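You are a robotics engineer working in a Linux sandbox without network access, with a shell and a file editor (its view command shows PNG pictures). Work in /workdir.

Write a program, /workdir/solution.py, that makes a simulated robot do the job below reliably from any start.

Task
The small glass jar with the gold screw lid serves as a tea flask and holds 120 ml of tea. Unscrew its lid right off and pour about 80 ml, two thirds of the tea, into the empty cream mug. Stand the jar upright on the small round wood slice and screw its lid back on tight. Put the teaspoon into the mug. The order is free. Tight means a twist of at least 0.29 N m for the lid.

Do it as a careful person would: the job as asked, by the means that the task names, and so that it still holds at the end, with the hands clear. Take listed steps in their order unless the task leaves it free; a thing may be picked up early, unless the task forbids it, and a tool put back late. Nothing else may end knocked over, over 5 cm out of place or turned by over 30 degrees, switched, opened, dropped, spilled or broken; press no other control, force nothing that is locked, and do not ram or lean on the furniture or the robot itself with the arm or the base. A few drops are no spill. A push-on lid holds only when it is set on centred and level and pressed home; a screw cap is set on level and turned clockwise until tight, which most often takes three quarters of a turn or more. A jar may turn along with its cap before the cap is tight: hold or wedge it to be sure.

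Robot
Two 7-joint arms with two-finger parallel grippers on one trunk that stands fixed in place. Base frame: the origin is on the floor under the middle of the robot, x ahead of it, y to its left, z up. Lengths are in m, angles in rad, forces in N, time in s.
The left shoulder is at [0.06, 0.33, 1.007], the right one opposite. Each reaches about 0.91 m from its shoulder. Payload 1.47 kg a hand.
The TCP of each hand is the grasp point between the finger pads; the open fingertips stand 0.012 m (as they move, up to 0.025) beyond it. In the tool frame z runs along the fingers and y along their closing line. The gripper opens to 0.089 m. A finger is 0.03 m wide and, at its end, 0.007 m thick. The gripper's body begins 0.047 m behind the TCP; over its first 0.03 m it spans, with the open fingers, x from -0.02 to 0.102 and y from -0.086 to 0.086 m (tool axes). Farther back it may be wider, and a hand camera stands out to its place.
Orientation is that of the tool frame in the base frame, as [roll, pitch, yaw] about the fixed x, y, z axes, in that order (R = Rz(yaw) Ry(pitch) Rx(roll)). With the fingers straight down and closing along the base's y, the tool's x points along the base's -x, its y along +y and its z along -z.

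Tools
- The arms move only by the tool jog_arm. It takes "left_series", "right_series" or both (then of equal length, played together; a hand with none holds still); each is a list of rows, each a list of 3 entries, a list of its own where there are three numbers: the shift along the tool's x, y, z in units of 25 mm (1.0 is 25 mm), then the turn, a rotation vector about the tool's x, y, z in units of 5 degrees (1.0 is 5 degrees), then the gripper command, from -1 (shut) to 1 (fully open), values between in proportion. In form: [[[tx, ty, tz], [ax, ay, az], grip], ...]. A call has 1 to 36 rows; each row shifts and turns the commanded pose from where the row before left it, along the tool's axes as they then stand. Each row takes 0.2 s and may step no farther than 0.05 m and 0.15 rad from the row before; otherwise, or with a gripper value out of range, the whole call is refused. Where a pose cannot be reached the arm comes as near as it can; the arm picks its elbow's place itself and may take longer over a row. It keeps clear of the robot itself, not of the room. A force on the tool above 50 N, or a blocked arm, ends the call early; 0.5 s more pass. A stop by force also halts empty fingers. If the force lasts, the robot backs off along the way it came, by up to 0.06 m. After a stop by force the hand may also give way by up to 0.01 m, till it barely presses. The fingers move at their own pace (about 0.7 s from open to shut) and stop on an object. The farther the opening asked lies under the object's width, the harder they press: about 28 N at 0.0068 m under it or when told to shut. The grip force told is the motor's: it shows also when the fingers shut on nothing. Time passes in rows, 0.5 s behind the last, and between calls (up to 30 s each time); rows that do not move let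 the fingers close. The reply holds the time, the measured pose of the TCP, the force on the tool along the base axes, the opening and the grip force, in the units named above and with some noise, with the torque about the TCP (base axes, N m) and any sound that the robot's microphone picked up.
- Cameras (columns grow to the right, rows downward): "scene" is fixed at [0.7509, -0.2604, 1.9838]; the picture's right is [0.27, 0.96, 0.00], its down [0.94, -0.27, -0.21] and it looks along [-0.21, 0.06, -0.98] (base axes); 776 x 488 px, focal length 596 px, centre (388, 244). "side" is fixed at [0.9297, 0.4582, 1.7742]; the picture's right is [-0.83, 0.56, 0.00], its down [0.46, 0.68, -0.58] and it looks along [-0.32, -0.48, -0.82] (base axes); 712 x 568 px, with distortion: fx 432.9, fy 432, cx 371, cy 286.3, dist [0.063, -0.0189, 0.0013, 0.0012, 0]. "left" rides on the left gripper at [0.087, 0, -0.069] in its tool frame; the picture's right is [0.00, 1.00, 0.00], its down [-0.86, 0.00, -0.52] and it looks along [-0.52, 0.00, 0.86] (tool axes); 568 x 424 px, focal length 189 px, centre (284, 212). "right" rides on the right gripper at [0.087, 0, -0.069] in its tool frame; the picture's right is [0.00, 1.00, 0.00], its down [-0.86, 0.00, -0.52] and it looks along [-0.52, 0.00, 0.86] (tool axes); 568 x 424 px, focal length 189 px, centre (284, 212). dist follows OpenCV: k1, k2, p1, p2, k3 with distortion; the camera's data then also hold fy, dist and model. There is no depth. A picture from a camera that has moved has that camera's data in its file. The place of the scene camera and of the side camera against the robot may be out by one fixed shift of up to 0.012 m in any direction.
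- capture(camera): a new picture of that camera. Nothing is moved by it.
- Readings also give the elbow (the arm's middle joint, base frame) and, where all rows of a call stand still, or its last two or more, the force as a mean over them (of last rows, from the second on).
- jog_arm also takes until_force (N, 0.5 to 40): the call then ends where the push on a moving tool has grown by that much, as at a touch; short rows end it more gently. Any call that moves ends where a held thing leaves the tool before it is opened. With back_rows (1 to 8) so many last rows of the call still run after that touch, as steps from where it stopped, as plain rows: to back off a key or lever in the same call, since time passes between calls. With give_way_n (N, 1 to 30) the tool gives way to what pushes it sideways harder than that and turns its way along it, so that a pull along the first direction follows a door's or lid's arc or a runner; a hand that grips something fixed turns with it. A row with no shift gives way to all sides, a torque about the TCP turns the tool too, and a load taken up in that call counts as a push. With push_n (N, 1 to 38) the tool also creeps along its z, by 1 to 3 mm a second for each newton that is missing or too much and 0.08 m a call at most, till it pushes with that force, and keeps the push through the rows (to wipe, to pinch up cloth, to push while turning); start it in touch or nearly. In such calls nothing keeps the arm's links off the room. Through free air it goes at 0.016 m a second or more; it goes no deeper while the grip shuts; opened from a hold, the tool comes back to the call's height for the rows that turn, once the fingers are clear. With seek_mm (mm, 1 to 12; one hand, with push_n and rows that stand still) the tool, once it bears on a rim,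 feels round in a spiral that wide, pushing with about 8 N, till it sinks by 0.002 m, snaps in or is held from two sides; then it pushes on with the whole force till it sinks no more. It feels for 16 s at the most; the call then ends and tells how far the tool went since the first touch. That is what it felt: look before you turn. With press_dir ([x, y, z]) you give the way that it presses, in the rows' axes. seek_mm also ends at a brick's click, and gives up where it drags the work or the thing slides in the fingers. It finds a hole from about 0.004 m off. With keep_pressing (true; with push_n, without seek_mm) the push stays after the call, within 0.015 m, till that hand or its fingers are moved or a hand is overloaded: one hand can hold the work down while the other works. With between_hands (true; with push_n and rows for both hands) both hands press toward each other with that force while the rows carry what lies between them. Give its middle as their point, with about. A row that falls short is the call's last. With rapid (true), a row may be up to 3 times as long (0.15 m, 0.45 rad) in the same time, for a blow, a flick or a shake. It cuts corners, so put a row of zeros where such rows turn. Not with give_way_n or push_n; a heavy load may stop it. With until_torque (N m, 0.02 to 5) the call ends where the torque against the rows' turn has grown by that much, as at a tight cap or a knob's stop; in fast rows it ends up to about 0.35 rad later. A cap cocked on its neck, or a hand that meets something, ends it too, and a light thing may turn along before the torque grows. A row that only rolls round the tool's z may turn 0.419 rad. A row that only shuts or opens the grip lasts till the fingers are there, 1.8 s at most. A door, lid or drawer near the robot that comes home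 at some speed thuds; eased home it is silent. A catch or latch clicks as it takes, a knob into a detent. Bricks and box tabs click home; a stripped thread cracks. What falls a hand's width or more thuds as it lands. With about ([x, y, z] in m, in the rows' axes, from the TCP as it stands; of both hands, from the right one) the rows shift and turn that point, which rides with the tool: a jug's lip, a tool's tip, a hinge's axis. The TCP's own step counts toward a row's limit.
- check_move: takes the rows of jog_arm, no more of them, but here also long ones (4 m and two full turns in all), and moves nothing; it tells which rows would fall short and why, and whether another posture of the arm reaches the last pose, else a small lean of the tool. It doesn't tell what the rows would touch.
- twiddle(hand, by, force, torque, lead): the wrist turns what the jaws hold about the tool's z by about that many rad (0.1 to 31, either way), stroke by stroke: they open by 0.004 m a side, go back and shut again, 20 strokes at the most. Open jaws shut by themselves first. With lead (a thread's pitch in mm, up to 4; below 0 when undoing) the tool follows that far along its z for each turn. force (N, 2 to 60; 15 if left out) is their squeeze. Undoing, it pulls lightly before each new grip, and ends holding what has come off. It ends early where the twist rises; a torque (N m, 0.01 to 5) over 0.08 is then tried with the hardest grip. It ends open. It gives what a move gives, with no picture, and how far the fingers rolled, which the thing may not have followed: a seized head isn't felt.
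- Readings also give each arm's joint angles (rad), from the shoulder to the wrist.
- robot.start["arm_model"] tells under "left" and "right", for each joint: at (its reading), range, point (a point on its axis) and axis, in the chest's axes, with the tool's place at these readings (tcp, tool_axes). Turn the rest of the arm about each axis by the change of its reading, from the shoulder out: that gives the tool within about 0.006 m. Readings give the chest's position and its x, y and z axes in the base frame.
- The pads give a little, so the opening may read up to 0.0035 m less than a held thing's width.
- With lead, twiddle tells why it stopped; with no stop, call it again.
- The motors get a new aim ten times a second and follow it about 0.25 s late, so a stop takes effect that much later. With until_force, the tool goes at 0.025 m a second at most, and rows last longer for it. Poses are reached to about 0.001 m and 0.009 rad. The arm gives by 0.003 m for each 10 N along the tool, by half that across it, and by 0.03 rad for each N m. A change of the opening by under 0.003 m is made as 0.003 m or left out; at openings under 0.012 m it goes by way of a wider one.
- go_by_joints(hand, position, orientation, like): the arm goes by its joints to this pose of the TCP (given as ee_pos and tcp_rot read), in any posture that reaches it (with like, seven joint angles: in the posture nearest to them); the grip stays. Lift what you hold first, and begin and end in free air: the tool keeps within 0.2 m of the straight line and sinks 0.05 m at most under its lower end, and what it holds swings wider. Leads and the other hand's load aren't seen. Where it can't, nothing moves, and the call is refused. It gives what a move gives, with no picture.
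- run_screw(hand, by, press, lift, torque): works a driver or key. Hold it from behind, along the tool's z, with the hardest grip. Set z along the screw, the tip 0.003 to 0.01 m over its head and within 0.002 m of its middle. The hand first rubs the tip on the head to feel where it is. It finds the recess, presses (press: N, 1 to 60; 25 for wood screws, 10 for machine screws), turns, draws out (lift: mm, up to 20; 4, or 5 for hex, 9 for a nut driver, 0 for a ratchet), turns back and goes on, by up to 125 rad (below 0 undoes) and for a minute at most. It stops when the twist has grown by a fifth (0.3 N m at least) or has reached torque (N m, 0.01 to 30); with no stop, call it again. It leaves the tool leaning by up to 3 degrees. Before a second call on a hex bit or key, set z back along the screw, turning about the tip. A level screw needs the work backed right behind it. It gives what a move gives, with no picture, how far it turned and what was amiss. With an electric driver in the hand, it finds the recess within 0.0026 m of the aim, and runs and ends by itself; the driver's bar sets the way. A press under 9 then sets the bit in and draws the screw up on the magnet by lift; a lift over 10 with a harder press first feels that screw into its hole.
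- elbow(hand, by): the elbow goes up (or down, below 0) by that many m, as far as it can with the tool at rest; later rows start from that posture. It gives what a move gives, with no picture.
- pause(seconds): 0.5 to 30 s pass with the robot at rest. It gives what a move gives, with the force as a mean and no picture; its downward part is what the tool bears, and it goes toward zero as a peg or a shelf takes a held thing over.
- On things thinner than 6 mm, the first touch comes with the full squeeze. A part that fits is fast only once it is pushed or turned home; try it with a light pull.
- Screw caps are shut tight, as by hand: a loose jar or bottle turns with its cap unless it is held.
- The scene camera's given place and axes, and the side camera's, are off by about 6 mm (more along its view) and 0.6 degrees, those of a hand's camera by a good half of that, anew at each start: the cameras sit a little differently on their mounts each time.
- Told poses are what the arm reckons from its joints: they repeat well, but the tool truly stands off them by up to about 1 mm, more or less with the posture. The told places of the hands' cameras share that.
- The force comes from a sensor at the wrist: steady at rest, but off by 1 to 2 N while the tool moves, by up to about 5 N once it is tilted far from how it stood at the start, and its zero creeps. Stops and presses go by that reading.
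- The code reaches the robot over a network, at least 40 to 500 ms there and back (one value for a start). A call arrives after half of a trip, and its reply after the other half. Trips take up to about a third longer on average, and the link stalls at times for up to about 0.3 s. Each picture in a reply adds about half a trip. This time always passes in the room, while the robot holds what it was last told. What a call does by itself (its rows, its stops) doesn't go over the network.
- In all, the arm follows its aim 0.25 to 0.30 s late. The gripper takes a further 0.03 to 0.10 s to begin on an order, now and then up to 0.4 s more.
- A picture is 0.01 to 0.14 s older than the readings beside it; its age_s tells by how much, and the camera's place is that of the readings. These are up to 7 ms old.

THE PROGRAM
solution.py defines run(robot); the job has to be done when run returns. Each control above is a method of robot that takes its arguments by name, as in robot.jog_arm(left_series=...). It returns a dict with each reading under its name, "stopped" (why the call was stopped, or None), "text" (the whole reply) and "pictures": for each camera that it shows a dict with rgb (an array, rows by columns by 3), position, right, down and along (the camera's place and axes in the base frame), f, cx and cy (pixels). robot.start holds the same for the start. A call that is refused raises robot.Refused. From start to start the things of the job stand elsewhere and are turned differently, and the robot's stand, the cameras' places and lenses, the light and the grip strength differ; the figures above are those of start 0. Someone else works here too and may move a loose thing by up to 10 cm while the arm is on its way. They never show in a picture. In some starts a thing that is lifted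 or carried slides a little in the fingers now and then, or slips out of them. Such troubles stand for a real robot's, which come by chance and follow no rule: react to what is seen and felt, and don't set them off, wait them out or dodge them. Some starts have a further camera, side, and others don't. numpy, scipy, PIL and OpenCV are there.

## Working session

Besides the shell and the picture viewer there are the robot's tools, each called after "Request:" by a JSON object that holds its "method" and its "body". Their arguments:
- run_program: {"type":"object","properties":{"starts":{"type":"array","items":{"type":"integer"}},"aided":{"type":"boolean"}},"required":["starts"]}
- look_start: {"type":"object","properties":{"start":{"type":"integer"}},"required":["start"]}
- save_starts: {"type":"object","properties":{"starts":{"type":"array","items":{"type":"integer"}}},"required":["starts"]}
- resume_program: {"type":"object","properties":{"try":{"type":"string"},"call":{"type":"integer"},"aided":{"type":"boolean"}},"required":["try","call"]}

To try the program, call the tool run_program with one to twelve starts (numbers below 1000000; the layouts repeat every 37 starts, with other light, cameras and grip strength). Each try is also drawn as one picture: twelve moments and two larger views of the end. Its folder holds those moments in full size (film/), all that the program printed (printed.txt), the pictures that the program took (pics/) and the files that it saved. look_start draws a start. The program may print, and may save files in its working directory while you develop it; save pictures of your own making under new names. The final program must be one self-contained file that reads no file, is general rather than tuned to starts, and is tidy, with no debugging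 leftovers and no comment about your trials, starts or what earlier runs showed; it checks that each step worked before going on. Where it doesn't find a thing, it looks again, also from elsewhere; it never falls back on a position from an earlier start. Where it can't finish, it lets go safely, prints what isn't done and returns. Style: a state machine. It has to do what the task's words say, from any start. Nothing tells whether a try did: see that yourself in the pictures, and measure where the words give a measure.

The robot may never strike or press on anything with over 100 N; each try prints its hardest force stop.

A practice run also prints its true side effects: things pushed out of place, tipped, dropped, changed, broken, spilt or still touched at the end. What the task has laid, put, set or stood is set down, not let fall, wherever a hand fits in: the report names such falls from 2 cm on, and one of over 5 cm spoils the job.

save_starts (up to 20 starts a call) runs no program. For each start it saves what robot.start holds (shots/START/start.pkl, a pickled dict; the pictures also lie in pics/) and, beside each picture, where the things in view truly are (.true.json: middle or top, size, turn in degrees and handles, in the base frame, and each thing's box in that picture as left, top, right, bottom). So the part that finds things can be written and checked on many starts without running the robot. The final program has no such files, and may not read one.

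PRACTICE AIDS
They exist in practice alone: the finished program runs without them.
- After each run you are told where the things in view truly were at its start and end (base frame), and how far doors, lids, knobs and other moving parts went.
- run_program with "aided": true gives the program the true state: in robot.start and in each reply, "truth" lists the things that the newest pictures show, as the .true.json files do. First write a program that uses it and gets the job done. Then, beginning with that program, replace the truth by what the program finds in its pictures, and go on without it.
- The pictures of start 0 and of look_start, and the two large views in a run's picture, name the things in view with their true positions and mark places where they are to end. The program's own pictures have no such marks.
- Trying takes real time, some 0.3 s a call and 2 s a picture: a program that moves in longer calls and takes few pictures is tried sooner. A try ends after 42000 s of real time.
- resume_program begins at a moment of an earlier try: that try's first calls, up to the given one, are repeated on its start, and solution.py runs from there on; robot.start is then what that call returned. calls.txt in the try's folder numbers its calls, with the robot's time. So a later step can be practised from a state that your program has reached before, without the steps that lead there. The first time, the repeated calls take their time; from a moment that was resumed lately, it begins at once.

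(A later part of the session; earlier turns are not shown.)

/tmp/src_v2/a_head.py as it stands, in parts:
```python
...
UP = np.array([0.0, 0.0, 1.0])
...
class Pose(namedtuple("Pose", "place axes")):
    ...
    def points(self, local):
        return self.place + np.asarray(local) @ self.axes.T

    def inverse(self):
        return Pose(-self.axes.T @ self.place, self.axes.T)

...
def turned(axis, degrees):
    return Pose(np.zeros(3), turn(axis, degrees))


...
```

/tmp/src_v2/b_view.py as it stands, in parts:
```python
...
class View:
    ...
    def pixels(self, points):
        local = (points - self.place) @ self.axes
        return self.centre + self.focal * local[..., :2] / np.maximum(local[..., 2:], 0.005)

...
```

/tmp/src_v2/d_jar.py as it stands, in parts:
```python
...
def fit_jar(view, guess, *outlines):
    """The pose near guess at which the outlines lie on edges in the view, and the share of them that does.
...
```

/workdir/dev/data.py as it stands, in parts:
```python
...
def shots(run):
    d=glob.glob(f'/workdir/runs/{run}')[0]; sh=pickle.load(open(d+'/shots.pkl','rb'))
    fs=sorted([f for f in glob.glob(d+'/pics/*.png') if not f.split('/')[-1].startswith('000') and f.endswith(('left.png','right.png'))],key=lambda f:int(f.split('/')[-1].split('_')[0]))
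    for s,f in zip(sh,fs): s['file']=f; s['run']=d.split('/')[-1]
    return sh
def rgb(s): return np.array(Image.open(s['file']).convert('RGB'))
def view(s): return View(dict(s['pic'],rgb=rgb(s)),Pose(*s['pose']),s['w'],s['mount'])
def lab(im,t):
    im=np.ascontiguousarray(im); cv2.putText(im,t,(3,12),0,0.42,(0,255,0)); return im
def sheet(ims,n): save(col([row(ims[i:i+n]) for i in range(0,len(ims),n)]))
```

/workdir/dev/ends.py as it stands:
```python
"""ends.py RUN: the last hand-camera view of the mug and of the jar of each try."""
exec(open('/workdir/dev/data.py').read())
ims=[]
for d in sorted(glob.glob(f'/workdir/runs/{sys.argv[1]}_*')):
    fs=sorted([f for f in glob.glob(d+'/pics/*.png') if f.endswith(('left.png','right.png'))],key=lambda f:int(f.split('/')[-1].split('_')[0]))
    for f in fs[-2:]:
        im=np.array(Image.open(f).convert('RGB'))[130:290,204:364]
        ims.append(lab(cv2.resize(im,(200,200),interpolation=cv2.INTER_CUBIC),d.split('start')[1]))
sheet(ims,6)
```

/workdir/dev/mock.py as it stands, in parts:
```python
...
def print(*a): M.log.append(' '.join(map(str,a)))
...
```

```bash
cd /workdir && sed -n 330,846p src/f_job.py
```

```text
        arm.move(grip.moved(UP * 0.06))
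        self.close_on(arm, grip, "fallen jar")
        arm.move(grip.moved(UP * 0.05), self.above(arm, grip), step=0.015)
        self.go_to_lookout(arm)
        return self.put_down

    def hand_over(self):
        """Show the jar to the pour hand's camera at the level of the tea, then pass it into that hand."""
        arm, station = self.pour_arm, self.station()
        shown = station.moved(UP * 0.055)
        self.lid_arm.settle(self.station_grip(shown.place))
        arm.travel(self.body_grip(0.12))
        arm.move(self.body_grip(0.07), self.body_grip(0.045))
        view, jar = self.see_jar([shown], collar_outline, lid_outline)
        near_collar = np.array([-COLLAR_RADIUS, 0, COLLAR_HEIGHT])
        ray = jar.points(near_collar) - view.place
        foot = view.place + ray * gap(shown.points(near_collar), view.place) / gap(ray, 0) - shown.axes @ near_collar
        self.tea = tea_in_jar(view, foot) or TEA
        aside = shown.inverse().points(jar.points(UP * BODY_GRIP_HEIGHT))[1]
        self.lid_arm.settle(self.station_grip(station.points([0, -aside, shown.place[2] - foot[2]])))
        self.grip_glass()
        return self.unscrew

    def grip_glass(self):
        self.pour_arm.settle(self.body_grip(), step=0.015)
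        self.pour_arm.grasp("glass")
        self.jar_in_hand = self.pour_arm.pose.inverse() @ self.station()

    # ------------------------------------------------------------ states: the lid

    def roll_of(self, pose):
        """Degrees by which the lid hand is turned anticlockwise from the middle of its range."""
        return wrapped(heading_of(pose.axes[:, 1]) + 90 - self.lid_arm.heading_to(pose.place))

    def rolled(self, place, roll):
        """Poses that take the lid hand upright to place and round to roll, the way that its wrist can go."""
        now = self.lid_arm.pose
        stages = zip(np.linspace(now.place, place, 4), np.linspace(self.roll_of(now), roll, 4))
        return [Pose(at, tool_axes(self.lid_arm.heading_to(at) + angle)) for at, angle in stages][1:]

    def is_cramped(self):
        """Whether the jar has slid so near the pour hand's camera that a finger can't pass between them."""
        return gap(self.jar_in_hand.inverse().points(CAMERA_CORNER), 0) < 0.069

    def stroke(self):
        """The first and last roll for screwing on. A short stroke keeps the fingers on either side of that camera."""
        foot = self.station().place
        abreast = self.pour_arm.heading_to(foot) - self.lid_arm.heading_to(foot)
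        return (abreast + SHORT_STROKE, abreast - SHORT_STROKE) if self.is_cramped() else (STROKE, -STROKE)

    def release_lid(self, roll):
        """Let go of the lid and turn to a new roll over it."""
        arm = self.lid_arm
        over = self.held_jar().points(UP * LID_TOP) + UP * 0.032
        arm.grip(FULL_OPENING)
        arm.move(arm.pose.raised_to(over[2]))
        arm.move(*self.rolled(over, roll), step_angle=0.14)

    def grip_lid(self, lid):
        """Take the lid as squarely as the arm can. Its pose is that of a jar that it would be tight on."""
        arm = self.lid_arm
        heading, joints = heading_of((lid.inverse() @ arm.pose).axes[:, 0]), arm.reading("joint angles")
        grips = [lid_grip(UP * 0.002, heading, lean) for lean in (0, 12, -12, 24, -24)]
        self.grip_on_lid = max(grips, key=lambda each: min(arm.solve(lid @ each.moved(UP * 0.02), joints)[1], 0.015))
        grip = lid @ self.grip_on_lid
        arm.move(grip.moved(0.02 * lid.axes[:, 2]), step=0.01)
        self.close_on(arm, grip, "lid")

    @staticmethod
    def close_on(arm, grip, load):
        if arm.settle(grip, step=0.005, until_force=6):
            raise Trouble(f"the fingers met something beside the {load}")
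        arm.grasp(load)

    def level_jar(self):
        self.watch_jar()
        self.pour_arm.settle(self.pour_grip(self.station()))

    def pull_at_lid(self):
        """A light pull: a lid that is not on its thread comes off."""
        arm, seat = self.lid_arm, self.lid_arm.pose
        self.lid_off = True
        self.lid_off = not arm.move(seat.moved(UP * 0.03), step=0.003, until_force=7)

    def unscrew(self):
        arm = self.lid_arm
        self.release_lid(-STROKE)
        self.level_jar()
        self.grip_lid(self.held_jar())
        self.done.discard("close")
        arm.move(*self.rolled(arm.pose.place + UP * 0.003, STROKE), step_angle=0.14)
        seat = self.pour_arm.pose.inverse() @ arm.pose
        self.pull_at_lid()
        if not self.lid_off:
            raise Trouble("the lid is still on its thread")
        self.watch_jar()
        self.grip_on_lid = self.jar_in_hand.inverse() @ seat
        return self.decide

    def park_lid_hand(self):
        arm = self.lid_arm
        place = self.station().place + [0, 0.24 * arm.side, 0.13]
        arm.move(Pose(place, turn(UP, arm.heading_to(place) - arm.heading_to(arm.pose.place)) @ arm.pose.axes))

    def set_lid_on(self):
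        arm = self.lid_arm
        self.return_to_station()
        self.level_jar()
        if self.is_cramped():
            roll = self.roll_of(self.held_jar() @ self.grip_on_lid)
            self.grip_on_lid = turned(UP, self.stroke()[0] - roll) @ self.grip_on_lid
        seat = self.held_jar() @ self.grip_on_lid
        arm.move(*self.rolled(seat.place + UP * 0.03, self.roll_of(seat)), seat.moved(UP * 0.03))
        arm.settle(seat.moved(UP * 0.02))
        arm.move(seat.moved(-UP * 0.015), step=0.002, until_force=4)
        if (self.held_jar() @ self.grip_on_lid).way_to(arm.pose)[0][2] > 0.0015:
            arm.jog(np.zeros((3, 2, 3)), push_n=6, seek_mm=6)
        self.lid_off, self.screwed = False, 0
        return self.tighten

    def screw_down(self):
        """Turn the lid clockwise till it is snug, then on in small steps. Returns the greatest twist that was felt."""
        arm, (first, last), step = self.lid_arm, self.stroke(), 4
        clockwise = np.radians([[0, 0, 0], [0, 0, step]])
        at_rest, twists = arm.reading("wrist_torque")[2], [0]
        if arm.jog([clockwise] * int((first - last) / step), push_n=5, until_torque=SNUG_TWIST):
            for _ in np.arange(last, self.roll_of(arm.pose), step):
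                arm.jog([clockwise])
                twists.append(arm.reading("wrist_torque")[2] - at_rest)
                if twists[-1] > FULL_TWIST:
                    break
        self.screwed += first - self.roll_of(arm.pose)
        return max(twists)

    def tighten(self):
        twist = 0
        for _ in range(1 if self.is_cramped() else 3):
            self.release_lid(self.stroke()[0])
            lid = lid_on_jar(self.pour_arm.look(), self.held_jar())
            if lid is None:
                self.lid_off = True
                raise Trouble("the lid is not on the jar")
            self.grip_lid(lid)
            if not is_seated(lid, self.held_jar()):
                break
            twist = self.screw_down()
            if twist > TIGHT_TWIST:
                break
        self.pull_at_lid()
        if self.lid_off:
            raise Trouble("the lid has not caught its thread")
        if self.is_cramped() or self.screwed < LEAST_THREAD:
            return self.renew_grip
        if twist < TIGHT_TWIST:
            raise Trouble("the lid does not get tight")
        print(f"The lid is on by {self.screwed:.0f} degrees, with a twist of {twist:.2f} N m.")
        self.done.add("close")
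        return self.decide

    def renew_grip(self):
        """While the jar hangs on its lid, grip the glass afresh. A lid that stuck with room to turn is redone."""
        after = self.decide if self.is_cramped() else self.unscrew
        self.troubles[self.goal] += 1
        self.lid_arm.load, self.lean = "jar", 0
        self.pour_arm.grip(FULL_OPENING)
        foot = self.station().place
        self.lid_arm.settle(lid_grip(foot + UP * 0.002, heading_of(self.lid_arm.pose.axes[:, 0]), 0))
        self.grip_glass()
        return after

    def fetch_lid(self):
        """Find a lid that has slipped away: back on the jar, or on the desk."""
        arm = self.lid_arm
        arm.grip(FULL_OPENING)
        self.park_lid_hand()
        self.return_to_station()
        lid = lid_on_jar(self.pour_arm.look(), self.held_jar())
        if lid:
            arm.move(*self.rolled(lid.points(UP * LID_TOP) + UP * 0.04, 0))
            self.grip_lid(lid)
            self.pull_at_lid()
            return self.decide
        aside = at_height(self.pour_arm.shoulder + [0.7, 0, 0], 1.0)
        self.pour_arm.move(self.pour_grip(tipped_jar(aside, 0, CARRYING_TILT)), step=0.02, step_angle=0.07)
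        self.search(["lid"], [arm])
        sunk = UP * (LID_TOP - LID_HEIGHT)
        plan = self.lid_grips(arm, self.places["lid"] - sunk)
        if plan is None:
            raise Trouble("the lid is out of reach")
        self.lean, grip = plan[0], plan[1][0]
        arm.travel(self.above(arm, grip), grip)
        grip = grip.moved(self.refresh("lid", arm.look()))
        arm.asked_opening = AROUND_LID
        arm.settle(grip.moved(UP * 0.03))
        arm.move(grip.moved(UP * 0.003), step=0.003, until_force=4)
        arm.grasp("lid")
        arm.move(self.above(arm, grip), step=0.015)
        self.go_to_lookout(arm)
        self.grip_on_lid = self.station().inverse() @ self.station_grip(self.station().place + UP * 0.005)
        self.park_lid_hand()
        return self.decide

    # ------------------------------------------------------------ states: the tea

    def lift_open_jar(self):
        """Bring the jar to its carrying tilt, clear over the mug."""
        jar = self.held_jar()
        lip = np.maximum(jar.points(LIP), [-1, -1, TRAVEL_HEIGHT])
        carried = tipped_jar(lip, heading_of(jar.axes[:, 1]) - 90, CARRYING_TILT)
        self.pour_arm.move(self.pour_grip(carried), step=0.02, step_angle=0.08)

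    def return_to_station(self):
        if gap(self.held_jar().place, self.station().place) > 0.03:
            self.lift_open_jar()
            self.pour_arm.move(self.pour_grip(self.station(CARRYING_TILT)), step=0.02, step_angle=0.07)
        self.pour_arm.move(self.pour_grip(self.station()), step_angle=0.08)

    def approach_mug(self):
        arm, back = self.pour_arm, 0.1 + 0.02 * self.troubles["pour"]
        self.park_lid_hand()
        self.lift_open_jar()
        for self.pour_roll, offset in itertools.product(arm.side * POUR_ROLLS, 0.75 * HEADING_OFFSETS):
            self.pour_heading = arm.heading_to(self.places["mug"]) + offset - 1.5 * self.pour_roll
            way = [self.pouring(CARRYING_TILT, back), self.pouring(42, back), self.pouring(50), self.pouring(88)]
            if (arm.posture(way[-1]) is not None
                    and arm.can_follow(way + way[::-1] + [self.pour_grip(self.station(CARRYING_TILT))])):
                arm.move(*way[:2], step=0.02, step_angle=0.07)
                self.refresh("mug", self.watch_jar())
                return self.pour
        raise Trouble("the mug is out of the pour hand's reach")

    def pour(self):
        """Tip the jar as far as leaves a third in it, then gauge the tea in the mug; pour again if it is short."""
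        arm, serving = self.pour_arm, (SERVING + self.tea * SERVING / TEA) / 2
        brink = tilt_that_keeps(self.tea) - 12
        steepest = tilt_that_keeps(self.tea - serving - TEA_LAG - 3 * min(self.pours, 2))
        arm.settle(self.pouring(brink), step=0.012, step_angle=0.05)
        self.check_still_covered("mug", self.watch_jar())
        tilts = np.r_[np.linspace(brink, steepest - 9, 5), steepest - np.array([6, 3] + [0] * 16),
                      np.arange(steepest - 8, 50, -8)]
        self.pours += 1
        arm.move(*map(self.pouring, tilts), step=0.04, step_angle=0.145)
        arm.move(self.pouring(58, 0.088), step=0.02)
        view = self.watch_jar()
        self.refresh("mug", view)
        poured = tea_in_mug(view, self.places["mug"]) or 0
        print(f"The mug holds about {poured:.0f} ml of the jar's {self.tea:.0f} ml.")
        if poured < serving - SERVING_MARGIN and self.pours < 3:
            return self.pour
        if abs(poured - serving) < 2 * SERVING_MARGIN:
            self.done.add("pour")
        else:
            self.troubles["pour"] = TRIES
        return self.decide

    # ------------------------------------------------------------ states: putting the jar down

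    def take_back(self):
        """Pass the jar back to the lid hand, leaning as its next place needs."""
        arm = self.lid_arm
        plan = self.lid_grips(arm, self.places["slice"]) if "slice" in self.places else None
        self.lean = (plan or self.lid_grips(arm, self.spot_for_both()) or [0])[0]
        self.return_to_station()
        self.release_lid(0)
        self.level_jar()
        grip = self.station_grip(self.held_jar().place)
        arm.move(grip.moved(UP * 0.025), step_angle=0.14)
        self.close_on(arm, grip, "jar")
        if not self.lid_off and "close" not in self.done:
            self.pull_at_lid()
            if self.lid_off:
                arm.load = "lid"
                raise Trouble("the lid does not bear the jar")
        self.withdraw(self.pour_arm)
        return self.decide

    def set_jar_down(self, grip, foot):
        """Lower the jar till it stands, let go (anew if it follows a finger), and see that it stands at foot."""
        arm = self.carrier
        if not arm.move(grip.moved(-UP * 0.02), step=0.002, until_force=4):
            raise Trouble("nothing bears the jar")
        self.places["jar"] = foot
        held_at = sight([arm.look()], "jar", foot, 0.02).place
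        arm.grip(AROUND_LID)
        for _ in range(2):
            if self.lid_off or gap(sight([arm.look()], "jar", foot, 0.02).place, held_at) < 0.005:
                break
            arm.grasp("jar")
            arm.grip(AROUND_LID)
        arm.move(grip.moved(UP * (LIFT - SLICE_HEIGHT)))
        arm.grip(FULL_OPENING)
        return self.check_jar_at(arm, foot)

    def check_jar_at(self, arm, foot):
        view = self.look_down_at(arm, foot)
        self.go_to_lookout(arm)
        self.places["jar"] = foot
        if not self.lid_off:
            self.refresh("jar", view, CENTRED)
        return view

    def pass_jar_on(self):
        foot = self.spot_for_both()
        grip = self.carrying_grip(foot)
        if grip is None:
            return self.let_go
        self.carrier.move(grip.moved(UP * LIFT), grip.moved(UP * 0.025))
        self.set_jar_down(grip, foot)
        return self.decide

    def stand_jar(self):
        arm = self.carrier
        grip = self.carrying_grip(self.places["slice"]) if "slice" in self.places else None
        if grip is None:
            return self.pass_jar_on
        back = 0.1 + 0.02 * self.troubles["stand"]
        arm.move(grip.moved(UP * LIFT - back * np.cross(UP, grip.axes[:, 1])))
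        grip = grip.moved(self.refresh("slice", self.look_past_jar()))
        arm.settle(grip.moved(UP * LIFT), grip.moved(UP * (SLICE_HEIGHT + 0.025)))
        self.check_still_covered("slice", self.look_past_jar())
        view = self.set_jar_down(grip.moved(UP * SLICE_HEIGHT), self.places["slice"] + UP * SLICE_HEIGHT)
        view.hide(view.tool.inverse().points(self.places["jar"] + JAR_HULL))
        self.check_still_covered("slice", view)
        self.done.add("stand")
        return self.decide

    # ------------------------------------------------------------ states: the spoon

    def spoon_pose(self):
        return Pose(self.places["spoon"], turn(UP, self.headings["spoon"]))

    def spoon_grips(self, arm, spoon, for_mug):
        """The grips (in the spoon's axes) that an arm can take, best first. Only some of them suit the mug."""
        headings, rolls = ((180,), (0, 6, -6)) if for_mug else ((180, 0), range(-24, 25, 6))
        options = itertools.product(headings, (0, 8, 16, 24, 32, -10, -20), rolls)
        for heading, lean, roll in sorted(options, key=lambda option: abs(option[1]) + 3 * abs(option[2])):
            axes = turn([1, 0, 0], roll) @ tool_axes(heading, lean)
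            lowest = FINGER_HALF_WIDTH * abs(axes[2, 0]) + 0.01 * abs(axes[2, 1])
            grip = Pose([-0.021 if for_mug else -0.005, 0, lowest] - finger_reach(AROUND_SPOON) * axes[:, 2], axes)
            if self.can_reach_down(arm, spoon @ grip):
                yield grip

    def handy_place(self, arm, grip):
        """The tool pose that lays the spoon ready for a hand that reaches the mug; None if there is none."""
        taker = arm if gap(self.places["mug"], arm.shoulder) < 0.8 else self.nearest_arm(self.places["mug"])
        spot = self.free_spot(0.08, arm, taker)
        headings = taker.heading_to(spot) + 180 + np.array(sorted(range(-160, 181, 20), key=abs))
        spoons = (Pose(spot, turn(UP, heading)) for heading in headings)
        return next((spoon @ grip for spoon in spoons if self.can_reach_down(arm, spoon @ grip)
                     and any(self.spoon_grips(taker, spoon, for_mug=True))), None)

    def spoon_release(self, arm, grip):
        """The tool pose that has the spoon deepest in the mug, slanting as it will lean, and one over it; or None."""
        mug = self.places["mug"]
        for drop, off, slant in itertools.product(np.arange(0.006, 0.04, 0.003), (0, 25, -25, 50, -50), (26, 21, 16)):
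            heading = arm.heading_to(mug) + off
            axes = turn(UP, heading + 180) @ turn([0, 1, 0], 90 - slant)
            tip = mug - 0.022 * toward(heading) + UP * (MUG_FLOOR + drop)
            pose = Pose(tip - axes @ SPOON_TIP, axes) @ grip
            over = pose.moved(UP * (MUG_HEIGHT + 0.03) + 0.015 * toward(heading))
            if self.room(pose, 0.014, True, MUG_INNER_RADIUS) > 0.004 and arm.posture(over, pose) is not None:
                return pose, over
        return None

    def spoon_plan(self):
        """An arm, its grip and, if that grip can't take the spoon into the mug, where to lay it for a better one."""
        arms = sorted(self.arms, key=lambda each: gap(self.places["spoon"], each.shoulder))
        for arm in arms:
            for grip in self.spoon_grips(arm, self.spoon_pose(), for_mug=True):
                if self.spoon_release(arm, grip):
                    return arm, grip, None
        for grip in self.spoon_grips(arms[0], self.spoon_pose(), for_mug=False):
            handy = self.handy_place(arms[0], grip)
            if handy:
                return arms[0], grip, handy
        raise Trouble("the spoon can't be reached")

    def take_spoon(self):
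        arm, self.grip_on_spoon, handy = self.spoon_plan()
        pose = self.spoon_pose() @ self.grip_on_spoon
        arm.travel(self.above(arm, pose), pose)
        self.refresh("spoon", arm.look())
        pose = self.spoon_pose() @ self.grip_on_spoon
        arm.asked_opening = AROUND_SPOON
        arm.settle(pose.moved(UP * 0.05), pose.moved(UP * 0.02))
        on_desk = arm.move(pose.moved(-UP * 0.006), step=0.0015, until_force=3)
        arm.move(arm.pose.moved(UP * 0.0005) if on_desk else pose)
        self.rests = [handy, pose] if handy else [pose]
        arm.grasp("spoon")
        arm.move(pose.moved(UP * 0.05), self.above(arm, pose), step=0.015)
        return self.put_down if handy else self.put_spoon_in

    def put_spoon_in(self):
        arm = self.carrier
        self.refresh("mug", self.look_down_at(arm, self.places["mug"]), 0.15)
        release = self.spoon_release(arm, self.grip_on_spoon)
        if release is None:
            raise Trouble("the mug is out of reach with the spoon")
        pose, over = release
        arm.travel(over, pose)
        if arm.move(pose, step=0.005, until_force=3) and not arm.is_at(pose, 0.025, 0.1):
            raise Trouble("the spoon met something on its way into the mug")
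        arm.grip(0.018)
        out = -0.04 * pose.axes[:, 2]
        arm.move(arm.pose.moved(out + UP * 0.01), over.moved(out), step=0.01)
        arm.grip(FULL_OPENING)
        view = self.look_down_at(arm, self.places["mug"])
        self.go_to_lookout(arm)
        if spoon_in_mug(view, self.places["mug"]) < IN_MUG_FIT:
            raise Trouble("the spoon is not to be seen in the mug")
        self.done.add("spoon")
        return self.review_jar if "stand" in self.done else self.decide

    def review_jar(self):
        """The jar must still stand on the slice after the arm has worked beside it."""
        self.check_jar_at(self.nearest_arm(self.places["slice"]), self.places["slice"] + UP * SLICE_HEIGHT)
        return self.decide

    # ------------------------------------------------------------ states: choosing, recovering and ending

    def withdraw(self, arm):
        """Open a hand, take it clear of what is near, and park it."""
        pose = arm.pose
        arm.grip(min(arm.width + 0.02, FULL_OPENING))
        if pose.place[2] < TRAVEL_HEIGHT - 0.04:
            out = pose.moved(-0.06 * pose.axes[:, 2])
            arm.move(out, self.above(arm, out), step=0.015)
        elif pose.axes[2, 2] > -0.2:
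            arm.move(self.body_grip(0.07), self.body_grip(0.12))
        arm.grip(FULL_OPENING)
        self.go_to_lookout(arm)

    def put_down(self):
        """Put the spoon or the fallen jar down as planned, or else back where it was, to be taken anew."""
        arm = self.carrier
        pose = next((rest for rest in self.rests if arm.gets_to(self.above(arm, rest), rest)), None)
        if pose is None:
            raise Trouble(f"there is no way to put the {arm.load} down")
        self.troubles[self.goal] += 1
        arm.move(pose.moved(UP * 0.05), pose.moved(UP * 0.025))
        arm.move(pose.moved(-UP * 0.01), step=0.002, until_force=3)
        self.withdraw(arm)
        return self.survey

    def let_go(self):
        """Set down on a free place what a hand can't take any further."""
        arm = self.carrier
        if arm.holding in ("spoon", "fallen jar"):
            return self.put_down
        if self.pour_arm.holding == "glass" and not (self.lid_off and arm.holding == "lid"):
            self.return_to_station()
            self.release_lid(0)
            self.park_lid_hand()
            arm = self.pour_arm
        spot = self.free_spot(0.042, arm)
        lean = np.degrees(np.arccos(-arm.pose.axes[2, 2]))
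        over = Pose(at_height(spot, 0.99), tool_axes(arm.heading_to(spot), min(lean, 84)))
        arm.move(over, step=0.02, step_angle=0.08)
        if not arm.move(over.raised_to(DESK), step=0.005, until_force=4):
            raise Trouble(f"nothing bears the {arm.load}")
        self.withdraw(arm)
        return self.decide if self.carrier or not self.goal else self.survey

    def recover(self):
        """Get the hands into free air; with both of them empty, look at everything anew."""
        if self.pour_arm.holding == "glass":
            return self.decide
        for arm in (self.pour_arm, self.lid_arm):
            if not arm.holding:
                self.withdraw(arm)
            elif arm.pose.place[2] < TRAVEL_HEIGHT - 0.04:
                arm.move(arm.pose.moved(UP * 0.04), self.above(arm, arm.pose).raised_to(0.985))
        return self.decide if self.carrier else self.survey

    def next_step(self):
        """The state that leads on toward the present goal from what the hands hold, or None if there is none."""
        held = self.carrier and self.carrier.holding
        if self.pour_arm.holding == "glass" and self.goal != "spoon":
            if self.goal == "stand":
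                return self.let_go if self.lid_off and held == "lid" else self.take_back
            if self.lid_off and held != "lid" and self.troubles[self.goal] < TRIES // 2:
                return self.fetch_lid
            if self.goal == "pour":
                return self.approach_mug if self.lid_off else self.unscrew
            if self.lid_off:
                return self.set_lid_on if held == "lid" else None
            return self.tighten
        if self.goal == "spoon" or held == "fallen jar":
            return self.let_go if held else self.take_spoon
        if held == "jar":
            if self.goal == "stand":
                return self.stand_jar
            return self.hand_over if self.carrier is self.lid_arm else self.pass_jar_on
        return self.take_jar if "close" in self.done else None

    def decide(self):
        for self.goal in GOALS:
            if self.goal not in self.done and self.troubles[self.goal] < TRIES and self.next_step():
                return self.next_step()
        self.goal = None
        return self.let_go if self.carrier else None

    def run(self):
        state = self.calibrate
        while state and self.troubles[None] < TRIES:
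            try:
                state = state()
            except (Trouble, self.robot.Refused) as trouble:
                print(f"Trouble in {state.__name__}: {trouble}")
                self.troubles[self.goal] += 1
                state = self.recover if self.troubles[self.goal] <= TRIES else self.decide
        undone = [text for goal, text in GOALS.items() if goal not in self.done]
        print(f"Not done: {'; '.join(undone)}." if undone else "The job is done.")


def run(robot):
    Job(robot).run()
```

```bash
cd /workdir && python3 dev/ends.py 036 && cat dev/data.py dev/wrap.py dev/x7.py dev/init.py && cat /tmp/mode.py && ls runs 2>/dev/null | tail -20; ls
```

```text
import pickle,glob,numpy as np,sys,cv2
sys.path.insert(0,'/workdir/dev')
from vis import row,col,save
np.set_printoptions(precision=3,suppress=True,linewidth=200)
for f in sorted(glob.glob('/workdir/src/*.py')): exec(compile(open(f).read(),f,'exec'))
def true_place(T,n):
    t=T[{'jar':'button jar','slice':'birch slice','mug':'mug','spoon':'teaspoon','dish':'bead dish'}[n]]; p=np.array(t['centre'])
    if n=='mug': p=p-0.019*toward(t['yaw'])
    return at_height(p,DESK)
def load9(s):
    sh=pickle.load(open(f'/workdir/runs/009_start{s}/shots.pkl','rb'))[:8]
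    err={h:M0+mount_error([View(c,Pose(*pose),0.089,M0) for tag,k,c,pose,T in sh[:2] if k==h]) for h in HANDS}
    return [(tag,View(c,Pose(*pose),0.089 if i<7 else 0.022,err[h]),T,c) for i,(tag,h,c,pose,T) in enumerate(sh)]
S9=(0,3,8,10,11,12,16,22,26,31)
M0=np.array([0.0866,0,-0.07])
import time,copy
def blank(vs,p,r):
    o=[]
    for v in vs:
        w=copy.copy(v); w.clear=v.clear.copy(); cv2.fillConvexPoly(w.clear,cv2.convexHull(v.pixels(p+r*toward(np.arange(0,360,20))).astype(np.int32)),0); o.append(w)
    return o
from PIL import Image
def shots(run):
    d=glob.glob(f'/workdir/runs/{run}')[0]; sh=pickle.load(open(d+'/shots.pkl','rb'))
    fs=sorted([f for f in glob.glob(d+'/pics/*.png') if not f.split('/')[-1].startswith('000') and f.endswith(('left.png','right.png'))],key=lambda f:int(f.split('/')[-1].split('_')[0]))
    for s,f in zip(sh,fs): s['file']=f; s['run']=d.split('/')[-1]
    return sh
def rgb(s): return np.array(Image.open(s['file']).convert('RGB'))
def view(s): return View(dict(s['pic'],rgb=rgb(s)),Pose(*s['pose']),s['w'],s['mount'])
def lab(im,t):
    im=np.ascontiguousarray(im); cv2.putText(im,t,(3,12),0,0.42,(0,255,0)); return im
def sheet(ims,n): save(col([row(ims[i:i+n]) for i in range(0,len(ims),n)]))


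# ======== development wrapper (not part of the final program)
import builtins as _b, time as _t, pickle as _p, sys as _s, traceback as _tb
_T0=_t.time(); _SH=[]; _TR={}
def print(*a):
    with open('log.txt','a') as f: _b.print(*a,file=f)
def _where():
    f=_s._getframe(); n=[]
    while f:
        if isinstance(f.f_locals.get('self'),Job) and f.f_code.co_name not in('run','<genexpr>'): n.append(f.f_code.co_name)
        f=f.f_back
    return n[-1] if n else '?'
def _r(v,k=3): return np.round(np.asarray(v,float),k).tolist()
class _Rob:
    def __init__(s,r): s.r=r; s.start=r.start; s.Refused=r.Refused; s.n=0; s.truth(r.start)
    def truth(s,rep):
        t=rep.get('truth') or []
        new={x['name']:x for x in (t['things'] if isinstance(t,dict) and 'things' in t else t) if isinstance(x,dict)}
        _TR.update(new); s.new=new
    def __getattr__(s,name):
        def f(**k):
            rep=getattr(s.r,name)(**k); s.n+=1; s.truth(rep)
            h=k.get('hand') or k.get('camera') or ('left' if 'left_series' in k else 'right')
            if h+'_ee_pos' in rep:
                print(s.n,'[%d]'%(_t.time()-_T0),rep['time_s'],_where(),name[:3],h[0],len(k.get(h+'_series',[])),{a:b for a,b in k.items() if a in('until_force','until_torque','push_n','seek_mm')} or '',rep[h+'_ee_pos'],rep[h+'_tcp_rot'],'F',rep[h+'_contact_force'],'T',rep[h+'_wrist_torque'],'w',rep[h+'_grip_width'],rep[h+'_grasp_force'],'q',_r(rep[h+'_joint angles'],2),('STOP '+rep['stopped'][:70]) if rep['stopped'] else '',*[l for l in rep['text'].split('\n') if 'sound' in l.lower() or 'heard' in l.lower()])
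            return rep
        return f
_look=Arm.look
def _look2(self):
    pic={}
    orig=View.__init__
    def init(v,picture,*a): pic.update(picture); orig(v,picture,*a)
    View.__init__=init
    try: v=_look(self)
    finally: View.__init__=orig
    new=self.robot.new
    _SH.append(dict(n=self.robot.n,state=_where(),hand=self.hand,pic={k:x for k,x in pic.items() if k!='rgb'},pose=tuple(self.pose),w=float(self.reading('grip_width')),mount=self.mount.copy(),truth=dict(_TR),new=list(new),readings={k:x for k,x in self.readings.items() if k.startswith(('left_','right_'))},jih=tuple(_JOB.jar_in_hand) if _JOB.jar_in_hand else None))
    _p.dump(_SH,open('shots.pkl','wb'))
    print(self.robot.n,'LOOK',_where(),self.hand,*['%s %s t%s y%s'%(n,new[n]['centre'],new[n].get('tilt'),new[n].get('yaw')) for n in('button jar','lid','teaspoon') if n in new])
    return v
Arm.look=_look2
_sight=sight
def sight(views,name,*a):
    r=_sight(views,name,*a); t=_TR.get({'jar':'button jar','slice':'birch slice','spoon':'teaspoon'}.get(name,name)); e=''
    if t:
        p=np.array(t['centre'])-(0.019*toward(t['yaw']) if name=='mug' else 0); e='err %s'%_r((r.place-p)[:2]*1000,1)+(' %d'%wrapped(r.heading-t['yaw']) if name=='spoon' else '')
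    print('   SIGHT',_where(),name,'fit %.2f'%r.fit,_r(r.place[:2]),e); return r
_fg=fit_jar
def fit_jar(view,guess,*o):
    p,f=_fg(view,guess,*o); d=guess.inverse()@p; t=_TR.get('button jar')
    print('   SIGHT gold',_where(),len(o),'fit %.2f'%f,'d',_r((d.points(UP*0.08)-UP*0.08)*1000,1),_r(np.degrees(d.axes[:2,2]),1),'err %s'%_r((p.points(UP*0.044)-t['centre'])*1000,1) if t else ''); return p,f
_sm=spoon_in_mug
def spoon_in_mug(v,m):
    r=_sm(v,m); print('   SIGHT spoon_in_mug %.2f'%r); return r
def run(robot):
    global _JOB
    try:
        _JOB=Job(_Rob(robot)); _hook(_JOB); _JOB.run()
    except Exception:
        print(_tb.format_exc()); raise
def _hook(job): pass
def _hook(job):
    def go():
        L,R=job.arms; job.lid_arm,job.pour_arm=R,L
        for a,l in((L,'glass'),(R,'lid')): a.asked_opening=0; a.load=l; a.mount=np.array(MOUNT[a.hand])
        job.jar_in_hand=L.pose.inverse()@job.station()
        R.look(); job.level_jar()
        foot=job.station().place; ab=L.heading_to(foot)-R.heading_to(foot)
        seat=lid_grip(foot+UP*0.005,L.heading_to(foot),0)
        R.move(*job.rolled(seat.place+UP*0.04,ab)); L.look(); R.look()
        R.settle(seat.moved(UP*0.03)); L.look(); R.look()
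    job.run=go
_ai=Arm.__init__
def _init(self,robot,hand,readings):
    robot.start=dict(robot.start); robot.start.setdefault('pictures',{})
    if hand not in robot.start['pictures']: robot.start['pictures']=dict(robot.start['pictures'],**robot.r.capture(camera=hand)['pictures'])
    _ai(self,robot,hand,readings)
Arm.__init__=_init
MOUNT={'left': [0.08495, 0.00087, -0.06758], 'right': [0.08349, -0.00033, -0.06587]}
035_start1496
035_start1499
035_start1504
035_start1506
035_start1508
035_start1510
035_start1511
036_start2849
036_start2850
036_start2851
036_start2855
036_start2856
036_start2857
036_start2858
036_start2859
036_start2861
036_start2863
036_start2864
036_start2866
038_start2866
build.sh
dev
mont.py
pics
runs
shots
solution.py
src
start0
summ.py
summ2.py
```

View /tmp/m.png

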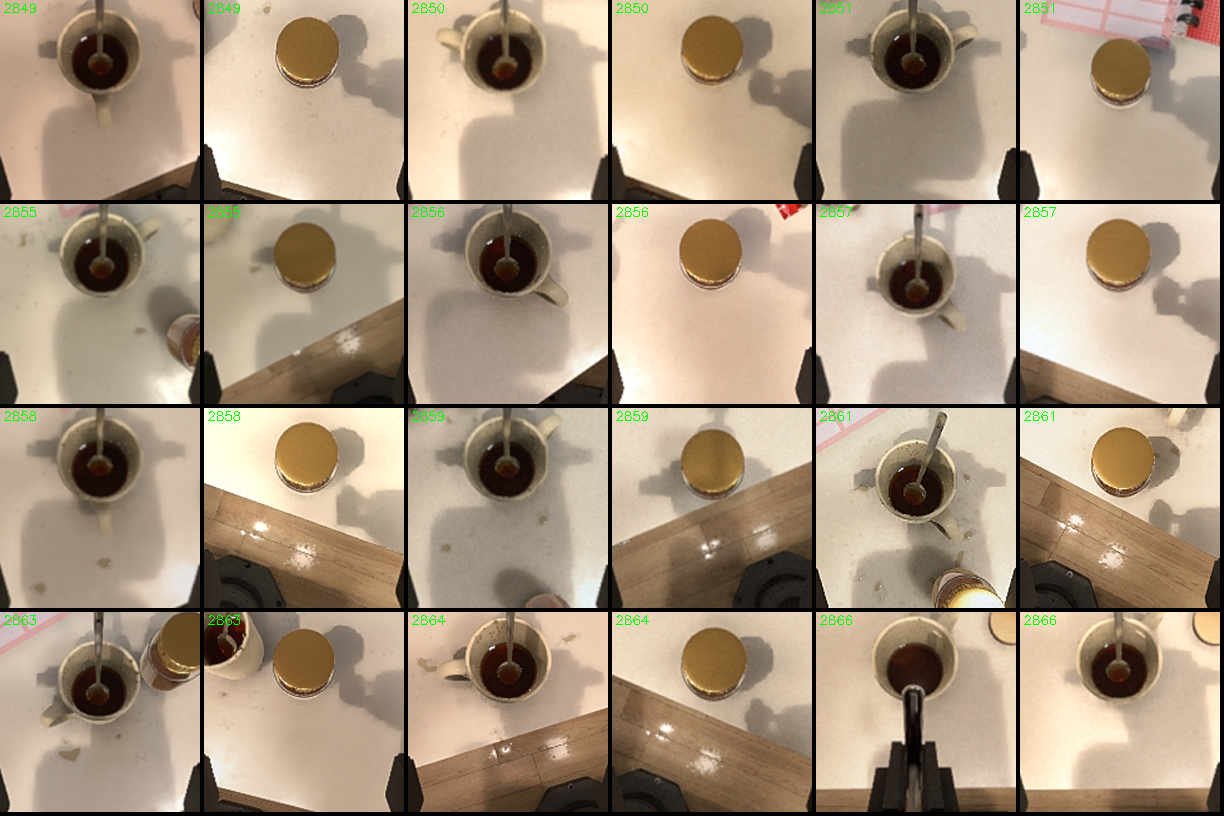

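```bash
cd /workdir && ls runs/038_start2866/pics runs/036_start2866/pics && cat runs/038_start2866/log.txt | cut -c1-260 && sed -n 55,80p runs/036_start2866/calls.txt | cut -c1-200
```

```text
runs/036_start2866/pics:
000_left.json
000_left.png
000_right.json
000_right.png
000_scene.json
000_scene.png
000_side.json
000_side.png
002_left.json
002_left.png
004_left.json
004_left.png
007_right.json
007_right.png
009_right.json
009_right.png
012_left.json
012_left.png
014_left.json
014_left.png
017_right.json
017_right.png
019_right.json
019_right.png
022_left.json
022_left.png
025_left.json
025_left.png
029_right.json
029_right.png
032_right.json
032_right.png
046_left.json
046_left.png
059_left.json
059_left.png
070_left.json
070_left.png
076_left.json
076_left.png
079_left.json
079_left.png
083_left.json
083_left.png
088_left.json
088_left.png
102_left.json
102_left.png
108_left.json
108_left.png
114_left.json
114_left.png
119_left.json
119_left.png
125_left.json
125_left.png
130_left.json
130_left.png
136_left.json
136_left.png
141_left.json
141_left.png
148_left.json
148_left.png
165_right.json
165_right.png
170_right.json
170_right.png
174_right.json
174_right.png
184_left.json
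184_left.png
186_left.json
186_left.png
189_right.json
189_right.png
191_right.json
191_right.png
193_right.json
193_right.png
196_left.json
196_left.png
199_left.json
199_left.png
201_left.json
201_left.png
203_left.json
203_left.png
205_right.json
205_right.png
207_right.json
207_right.png
209_right.json
209_right.png
211_right.json
211_right.png
214_left.json
214_left.png
217_left.json
217_left.png
226_left.json
226_left.png
234_left.json
234_left.png

runs/038_start2866/pics:
089_left.json
089_left.png
090_right.json
090_right.png
091_right.json
091_right.png
092_left.json
092_left.png
096_left.json
096_left.png
097_right.json
097_right.png
099_left.json
099_left.png
100_right.json
100_right.png
1 LOOK ? right button jar [0.66, -0.202, 0.97] t4 y-57.0 lid [0.66, -0.439, 1.046] t0 y-135.0 teaspoon [0.636, 0.428, 0.757] t0 y-98.0
2 LOOK level_jar left button jar [0.66, -0.202, 0.969] t4 y-57.0 lid [0.66, -0.439, 1.046] t0 y-135.0 teaspoon [0.636, 0.428, 0.757] t0 y-98.0
   SIGHT gold level_jar 2 fit 0.39 d [-1.2, 1.6, -7.4] [1.9, 0.8] err [-1.1, 4.4, -2.4]
3 [854] 138.7 level_jar jog l 1  [0.6607, -0.2005, 0.9656] [-0.127, -1.49, 2.539] F [0.4, 0.0, -2.9] T [-0.11, -0.14, -0.03] w 0.0653 24.5 q [0.82, 1.12, -0.18, 1.35, 0.03, -0.97, 0.13] 
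4 [869] 145.4 ? jog r 30  [0.6601, -0.1999, 1.0704] [3.141, -0.002, -0.721] F [-0.1, -0.1, -0.2] T [0.02, -0.02, 0.0] w 0.0568 26.5 q [0.23, 0.55, -0.03, 0.99, 0.01, 1.6, 0.93] 
5 LOOK ? left button jar [0.662, -0.204, 0.977] t6 y-57.0 lid [0.661, -0.201, 1.061] t1 y37.0 teaspoon [0.636, 0.428, 0.757] t0 y-98.0
6 LOOK ? right button jar [0.662, -0.205, 0.977] t6 y-57.0 lid [0.661, -0.201, 1.062] t1 y37.0 teaspoon [0.636, 0.428, 0.757] t0 y-98.0
7 [873] 147.1 ? jog r 1  [0.66, -0.2, 1.0623] [3.142, 0.0, -0.724] F [-0.5, -0.1, 0.1] T [0.0, -0.07, 0.0] w 0.0568 25.4 q [0.23, 0.54, -0.03, 1.03, 0.01, 1.57, 0.93] 
8 LOOK ? left button jar [0.662, -0.205, 0.977] t6 y-57.0 lid [0.661, -0.201, 1.053] t1 y36.0 teaspoon [0.636, 0.428, 0.757] t0 y-98.0
9 LOOK ? right button jar [0.662, -0.205, 0.977] t6 y-57.0 lid [0.661, -0.201, 1.053] t1 y36.0 teaspoon [0.636, 0.428, 0.757] t0 y-98.0
55 93.3 s jog_arm
56 93.5 s capture
57 97.7 s jog_arm
58 100.5 s jog_arm
59 107.5 s jog_arm
60 107.7 s capture
61 111.6 s jog_arm
62 112.5 s jog_arm
63 112.7 s capture
64 120.6 s jog_arm
65 122.4 s jog_arm
66 122.6 s capture
67 126.7 s jog_arm
68 134.1 s jog_arm
69 136.0 s jog_arm
70 136.2 s capture
71 138.8 s jog_arm
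72 139.8 s jog_arm
73 145.5 s jog_arm
74 146.4 s jog_arm
75 149.3 s jog_arm
76 157.9 s jog_arm
77 159.4 s jog_arm
78 160.3 s jog_arm
79 161.6 s jog_arm
80 162.6 s jog_arm
```

```bash
cd /workdir && for d in runs/*; do [ -f $d/shots.pkl ] && echo -n "$(basename $d) "; done; echo; cat /tmp/l2.py; cat runs/036_start2866/pics/$(ls runs/036_start2866/pics | grep json | tail -1) 2>/dev/null
```

```text
009_start0 009_start10 009_start11 009_start12 009_start16 009_start22 009_start26 009_start3 009_start31 009_start8 010_start0 011_start0 011_start10 012_start10 012_start13 012_start14 012_start15 012_start17 012_start18 012_start19 012_start20 012_start21 012_start23 012_start24 012_start47 013_start38 013_start40 013_start41 013_start48 013_start51 013_start53 013_start63 013_start69 015_start51 016_start51 017_start51 018_start0 018_start38 018_start40 018_start41 018_start48 018_start53 018_start63 018_start69 019_start25 019_start32 019_start35 019_start42 019_start54 019_start59 019_start61 019_start77 020_start10 020_start19 020_start27 020_start28 020_start34 020_start36 020_start49 020_start58 020_start68 020_start88 021_start19 022_start19 023_start19 023_start28 023_start29 023_start30 023_start33 023_start65 023_start7 023_start74 023_start8 023_start93 024_start19 024_start28 024_start29 024_start30 024_start33 024_start7 024_start74 024_start8 025_start19 025_start29 025_start30 025_start33 025_start74 025_start8 026_start30 026_start8 026_start94 026_start95 026_start97 026_start98 028_start1 028_start13 028_start19 028_start30 028_start4 028_start7 029_start1 029_start13 029_start19 029_start4 030_start13 030_start19 030_start25 030_start3 030_start5 031_start13 031_start19 031_start25 031_start3 034_start13 034_start19 034_start25 034_start3 038_start2866 
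exec(open('/workdir/dev/data.py').read())
import os
from multiprocessing import Pool
def one(r):
    out=[]
    try: sh=shots(r)
    except Exception as e: return out
    for s in sh:
        if not isinstance(s,dict) or s.get('state') not in('tighten','fetch_lid') or not s.get('jih') or 'file' not in s or s['w']>0.07: continue
        v=view(s); jar=Pose(*s['pose'])@Pose(*s['jih'])
        neck = v.sample(jar.points(grid([-0.02], np.linspace(-0.025, 0.025, 11), np.linspace(0.082, 0.1, 10))[0]))
        if tinted_like(neck, ROUND_TOPS["lid"]).mean() < 0.12: continue
        lid,fit=fit_jar(v,jar,lid_outline); d=jar.inverse()@lid
        fits=[]
        for heading in range(0, 360, 45):
            axes, middle = turn(toward(heading + 90), 20), LID_MIDDLE + 0.007 * (toward(heading) + UP)
            fits.append(fit_jar(v, jar @ Pose(middle - axes @ LID_MIDDLE, axes), lid_outline))
        l2,f2=max(fits,key=lambda x:x[1]); d2=jar.inverse()@l2
        t=s['truth'].get('lid') if 'lid' in s['new'] else None
        tl=lambda d:np.degrees(np.arccos(min(d.axes[2,2],1)))
        out.append('%-14s %3d  A f%.2f t%4.1f %s | B f%.2f t%4.1f %s | true %s'%(r,s['n'],fit,tl(d),np.round((d.points(LID_MIDDLE)-LID_MIDDLE)*1000,1),f2,tl(d2),np.round((d2.points(LID_MIDDLE)-LID_MIDDLE)*1000,1),(t['tilt'],np.round((jar.inverse().points(t['centre'])-LID_MIDDLE)*1000,0).tolist()) if t else ''))
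    return out
rs=sorted(r for r in os.listdir('/workdir/runs') if r[:3]>='018' and os.path.exists(f'/workdir/runs/{r}/shots.pkl'))
with Pool(os.cpu_count()) as p:
    for o in p.map(one,rs):
        for l in o: print(l)
{"position": [0.6853, 0.3293, 1.064], "right": [-0.0025, -1.0, -0.003], "down": [-0.9998, 0.0025, 0.02], "along": [-0.02, 0.003, -0.9998], "f": 189.0, "cx": 284.0, "cy": 212.0, "age_s": 0.042}
```

```bash
cd /workdir && cat > /tmp/j1.py <<'EOF'
exec(open('/workdir/dev/data.py').read())
sh=shots('038_start2866')
files=sorted(glob.glob('/workdir/runs/038_start2866/pics/*.png'))[2:]
for s,f in zip(sh,files): s['file']=f
def draw(s,v,poses,k=4):
    im=rgb(s); c=v.pixels(poses[0][0].points(UP*0.078)); x0,y0=int(c[0]-85),max(int(c[1]-60),0)
    im=cv2.resize(im[y0:y0+120,x0:x0+170],None,fx=k,fy=k,interpolation=cv2.INTER_CUBIC)
    for p,col in poses:
        if col is None: continue
        for o in (collar_outline,mouth_outline):
            for q in v.pixels(p.points(o(p.inverse().points(v.place))[0])):
                cv2.circle(im,tuple((((q-[x0,y0])+0.5)*k).astype(int).tolist()),1,col,-1)
    return im
ims=[]
for s in sh:
    if s['hand']!='left': continue
    v=view(s); g=Pose(*s['pose'])@Pose(*s['jih']); t=s['truth']['button jar']
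    p,f=fit_jar(v,g,collar_outline,mouth_outline)
    res=[]
    for roll in(0,-5,5):
        for sw in (0,18,-18):
            gg=Pose(*s['pose'])@turned([0,1,0],sw)@Pose(*s['jih'])
            gg=gg@Pose(UP*0.07,np.eye(3))@turned([1,0,0],roll)@Pose(-UP*0.07,np.eye(3))
            q,ff=fit_jar(v,gg,collar_outline,mouth_outline); res.append((ff,q))
            print(s['n'],roll,sw,'%.2f'%ff,np.round((q.points(UP*0.044)-t['centre'])*1000,1),np.round(np.degrees((g.inverse()@q).axes[:2,2]),1),'tilt %.1f'%np.degrees(np.arccos(q.axes[2,2])),t['tilt'])
    ff,q=max(res,key=lambda r:r[0])
    ims+=[lab(draw(s,v,[(p,None)]),'raw'),lab(draw(s,v,[(p,(255,0,0)),(q,(0,255,0))]),'%.2f %.2f'%(f,ff))]
sheet(ims[:4],2)
EOF
python3 /tmp/j1.py
```

```text
2 0 0 0.66 [ 1.4  3.1 -0.1] [-3.7 -0.1] tilt 3.7 4
2 0 18 0.52 [1.4 2.4 0.8] [-5.   0.4] tilt 5.1 4
2 0 -18 0.40 [ -0.4   4.5 -12.1] [12.   0.1] tilt 12.1 4
2 -5 0 0.65 [ 1.4  3.  -0. ] [-3.8 -0. ] tilt 3.8 4
2 -5 18 0.65 [ 1.4  2.9 -0. ] [-3.9 -0. ] tilt 3.9 4
2 -5 -18 0.39 [ -3.    0.4 -11.5] [10.8  4.5] tilt 11.7 4
2 5 0 0.65 [ 1.4  3.1 -0.1] [-3.7 -0.1] tilt 3.7 4
2 5 18 0.65 [ 1.5  3.  -0. ] [-3.9 -0.1] tilt 3.9 4
2 5 -18 0.39 [  2.    7.2 -11.8] [11.7 -2.8] tilt 12.2 4
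5 0 0 0.69 [ 0.7  2.2 -0.9] [-5.9 -0.9] tilt 5.8 6
5 0 18 0.69 [ 0.6  2.2 -0.8] [-5.9 -0.8] tilt 5.7 6
5 0 -18 0.44 [ -2.2   2.7 -12.9] [10.4  0.7] tilt 10.7 6
5 -5 0 0.69 [ 0.7  2.2 -0.9] [-5.8 -0.9] tilt 5.7 6
5 -5 18 0.69 [ 0.6  2.2 -0.8] [-5.9 -0.9] tilt 5.7 6
5 -5 -18 0.42 [ -4.8   1.2 -14.5] [13.6  3.6] tilt 14.4 6
5 5 0 0.69 [ 0.7  2.2 -0.9] [-5.8 -0.9] tilt 5.7 6
5 5 18 0.66 [ 1.   2.2 -0.7] [-6.3 -1.1] tilt 6.2 6
5 5 -18 0.41 [  1.9   5.6 -13.1] [ 9.5 -3.5] tilt 10.3 6
8 0 0 0.67 [ 0.7  3.1 -0.8] [-5.9 -0.8] tilt 5.8 6
8 0 18 0.67 [ 0.7  3.2 -0.7] [-5.9 -0.9] tilt 5.8 6
8 0 -18 0.45 [ -2.2   5.6 -14.9] [14.2 -0.3] tilt 14.6 6
8 -5 0 0.67 [ 0.7  3.1 -0.8] [-5.9 -0.8] tilt 5.7 6
8 -5 18 0.68 [ 0.7  3.2 -0.7] [-5.9 -0.8] tilt 5.8 6
8 -5 -18 0.43 [ -4.9   2.1 -14.4] [13.6  3.7] tilt 14.5 6
8 5 0 0.67 [ 0.7  3.1 -0.8] [-5.9 -0.9] tilt 5.8 6
8 5 18 0.66 [ 0.9  3.1 -0.6] [-6.2 -1. ] tilt 6.1 6
8 5 -18 0.40 [  2.    6.5 -13. ] [ 9.4 -3.6] tilt 10.3 6
```

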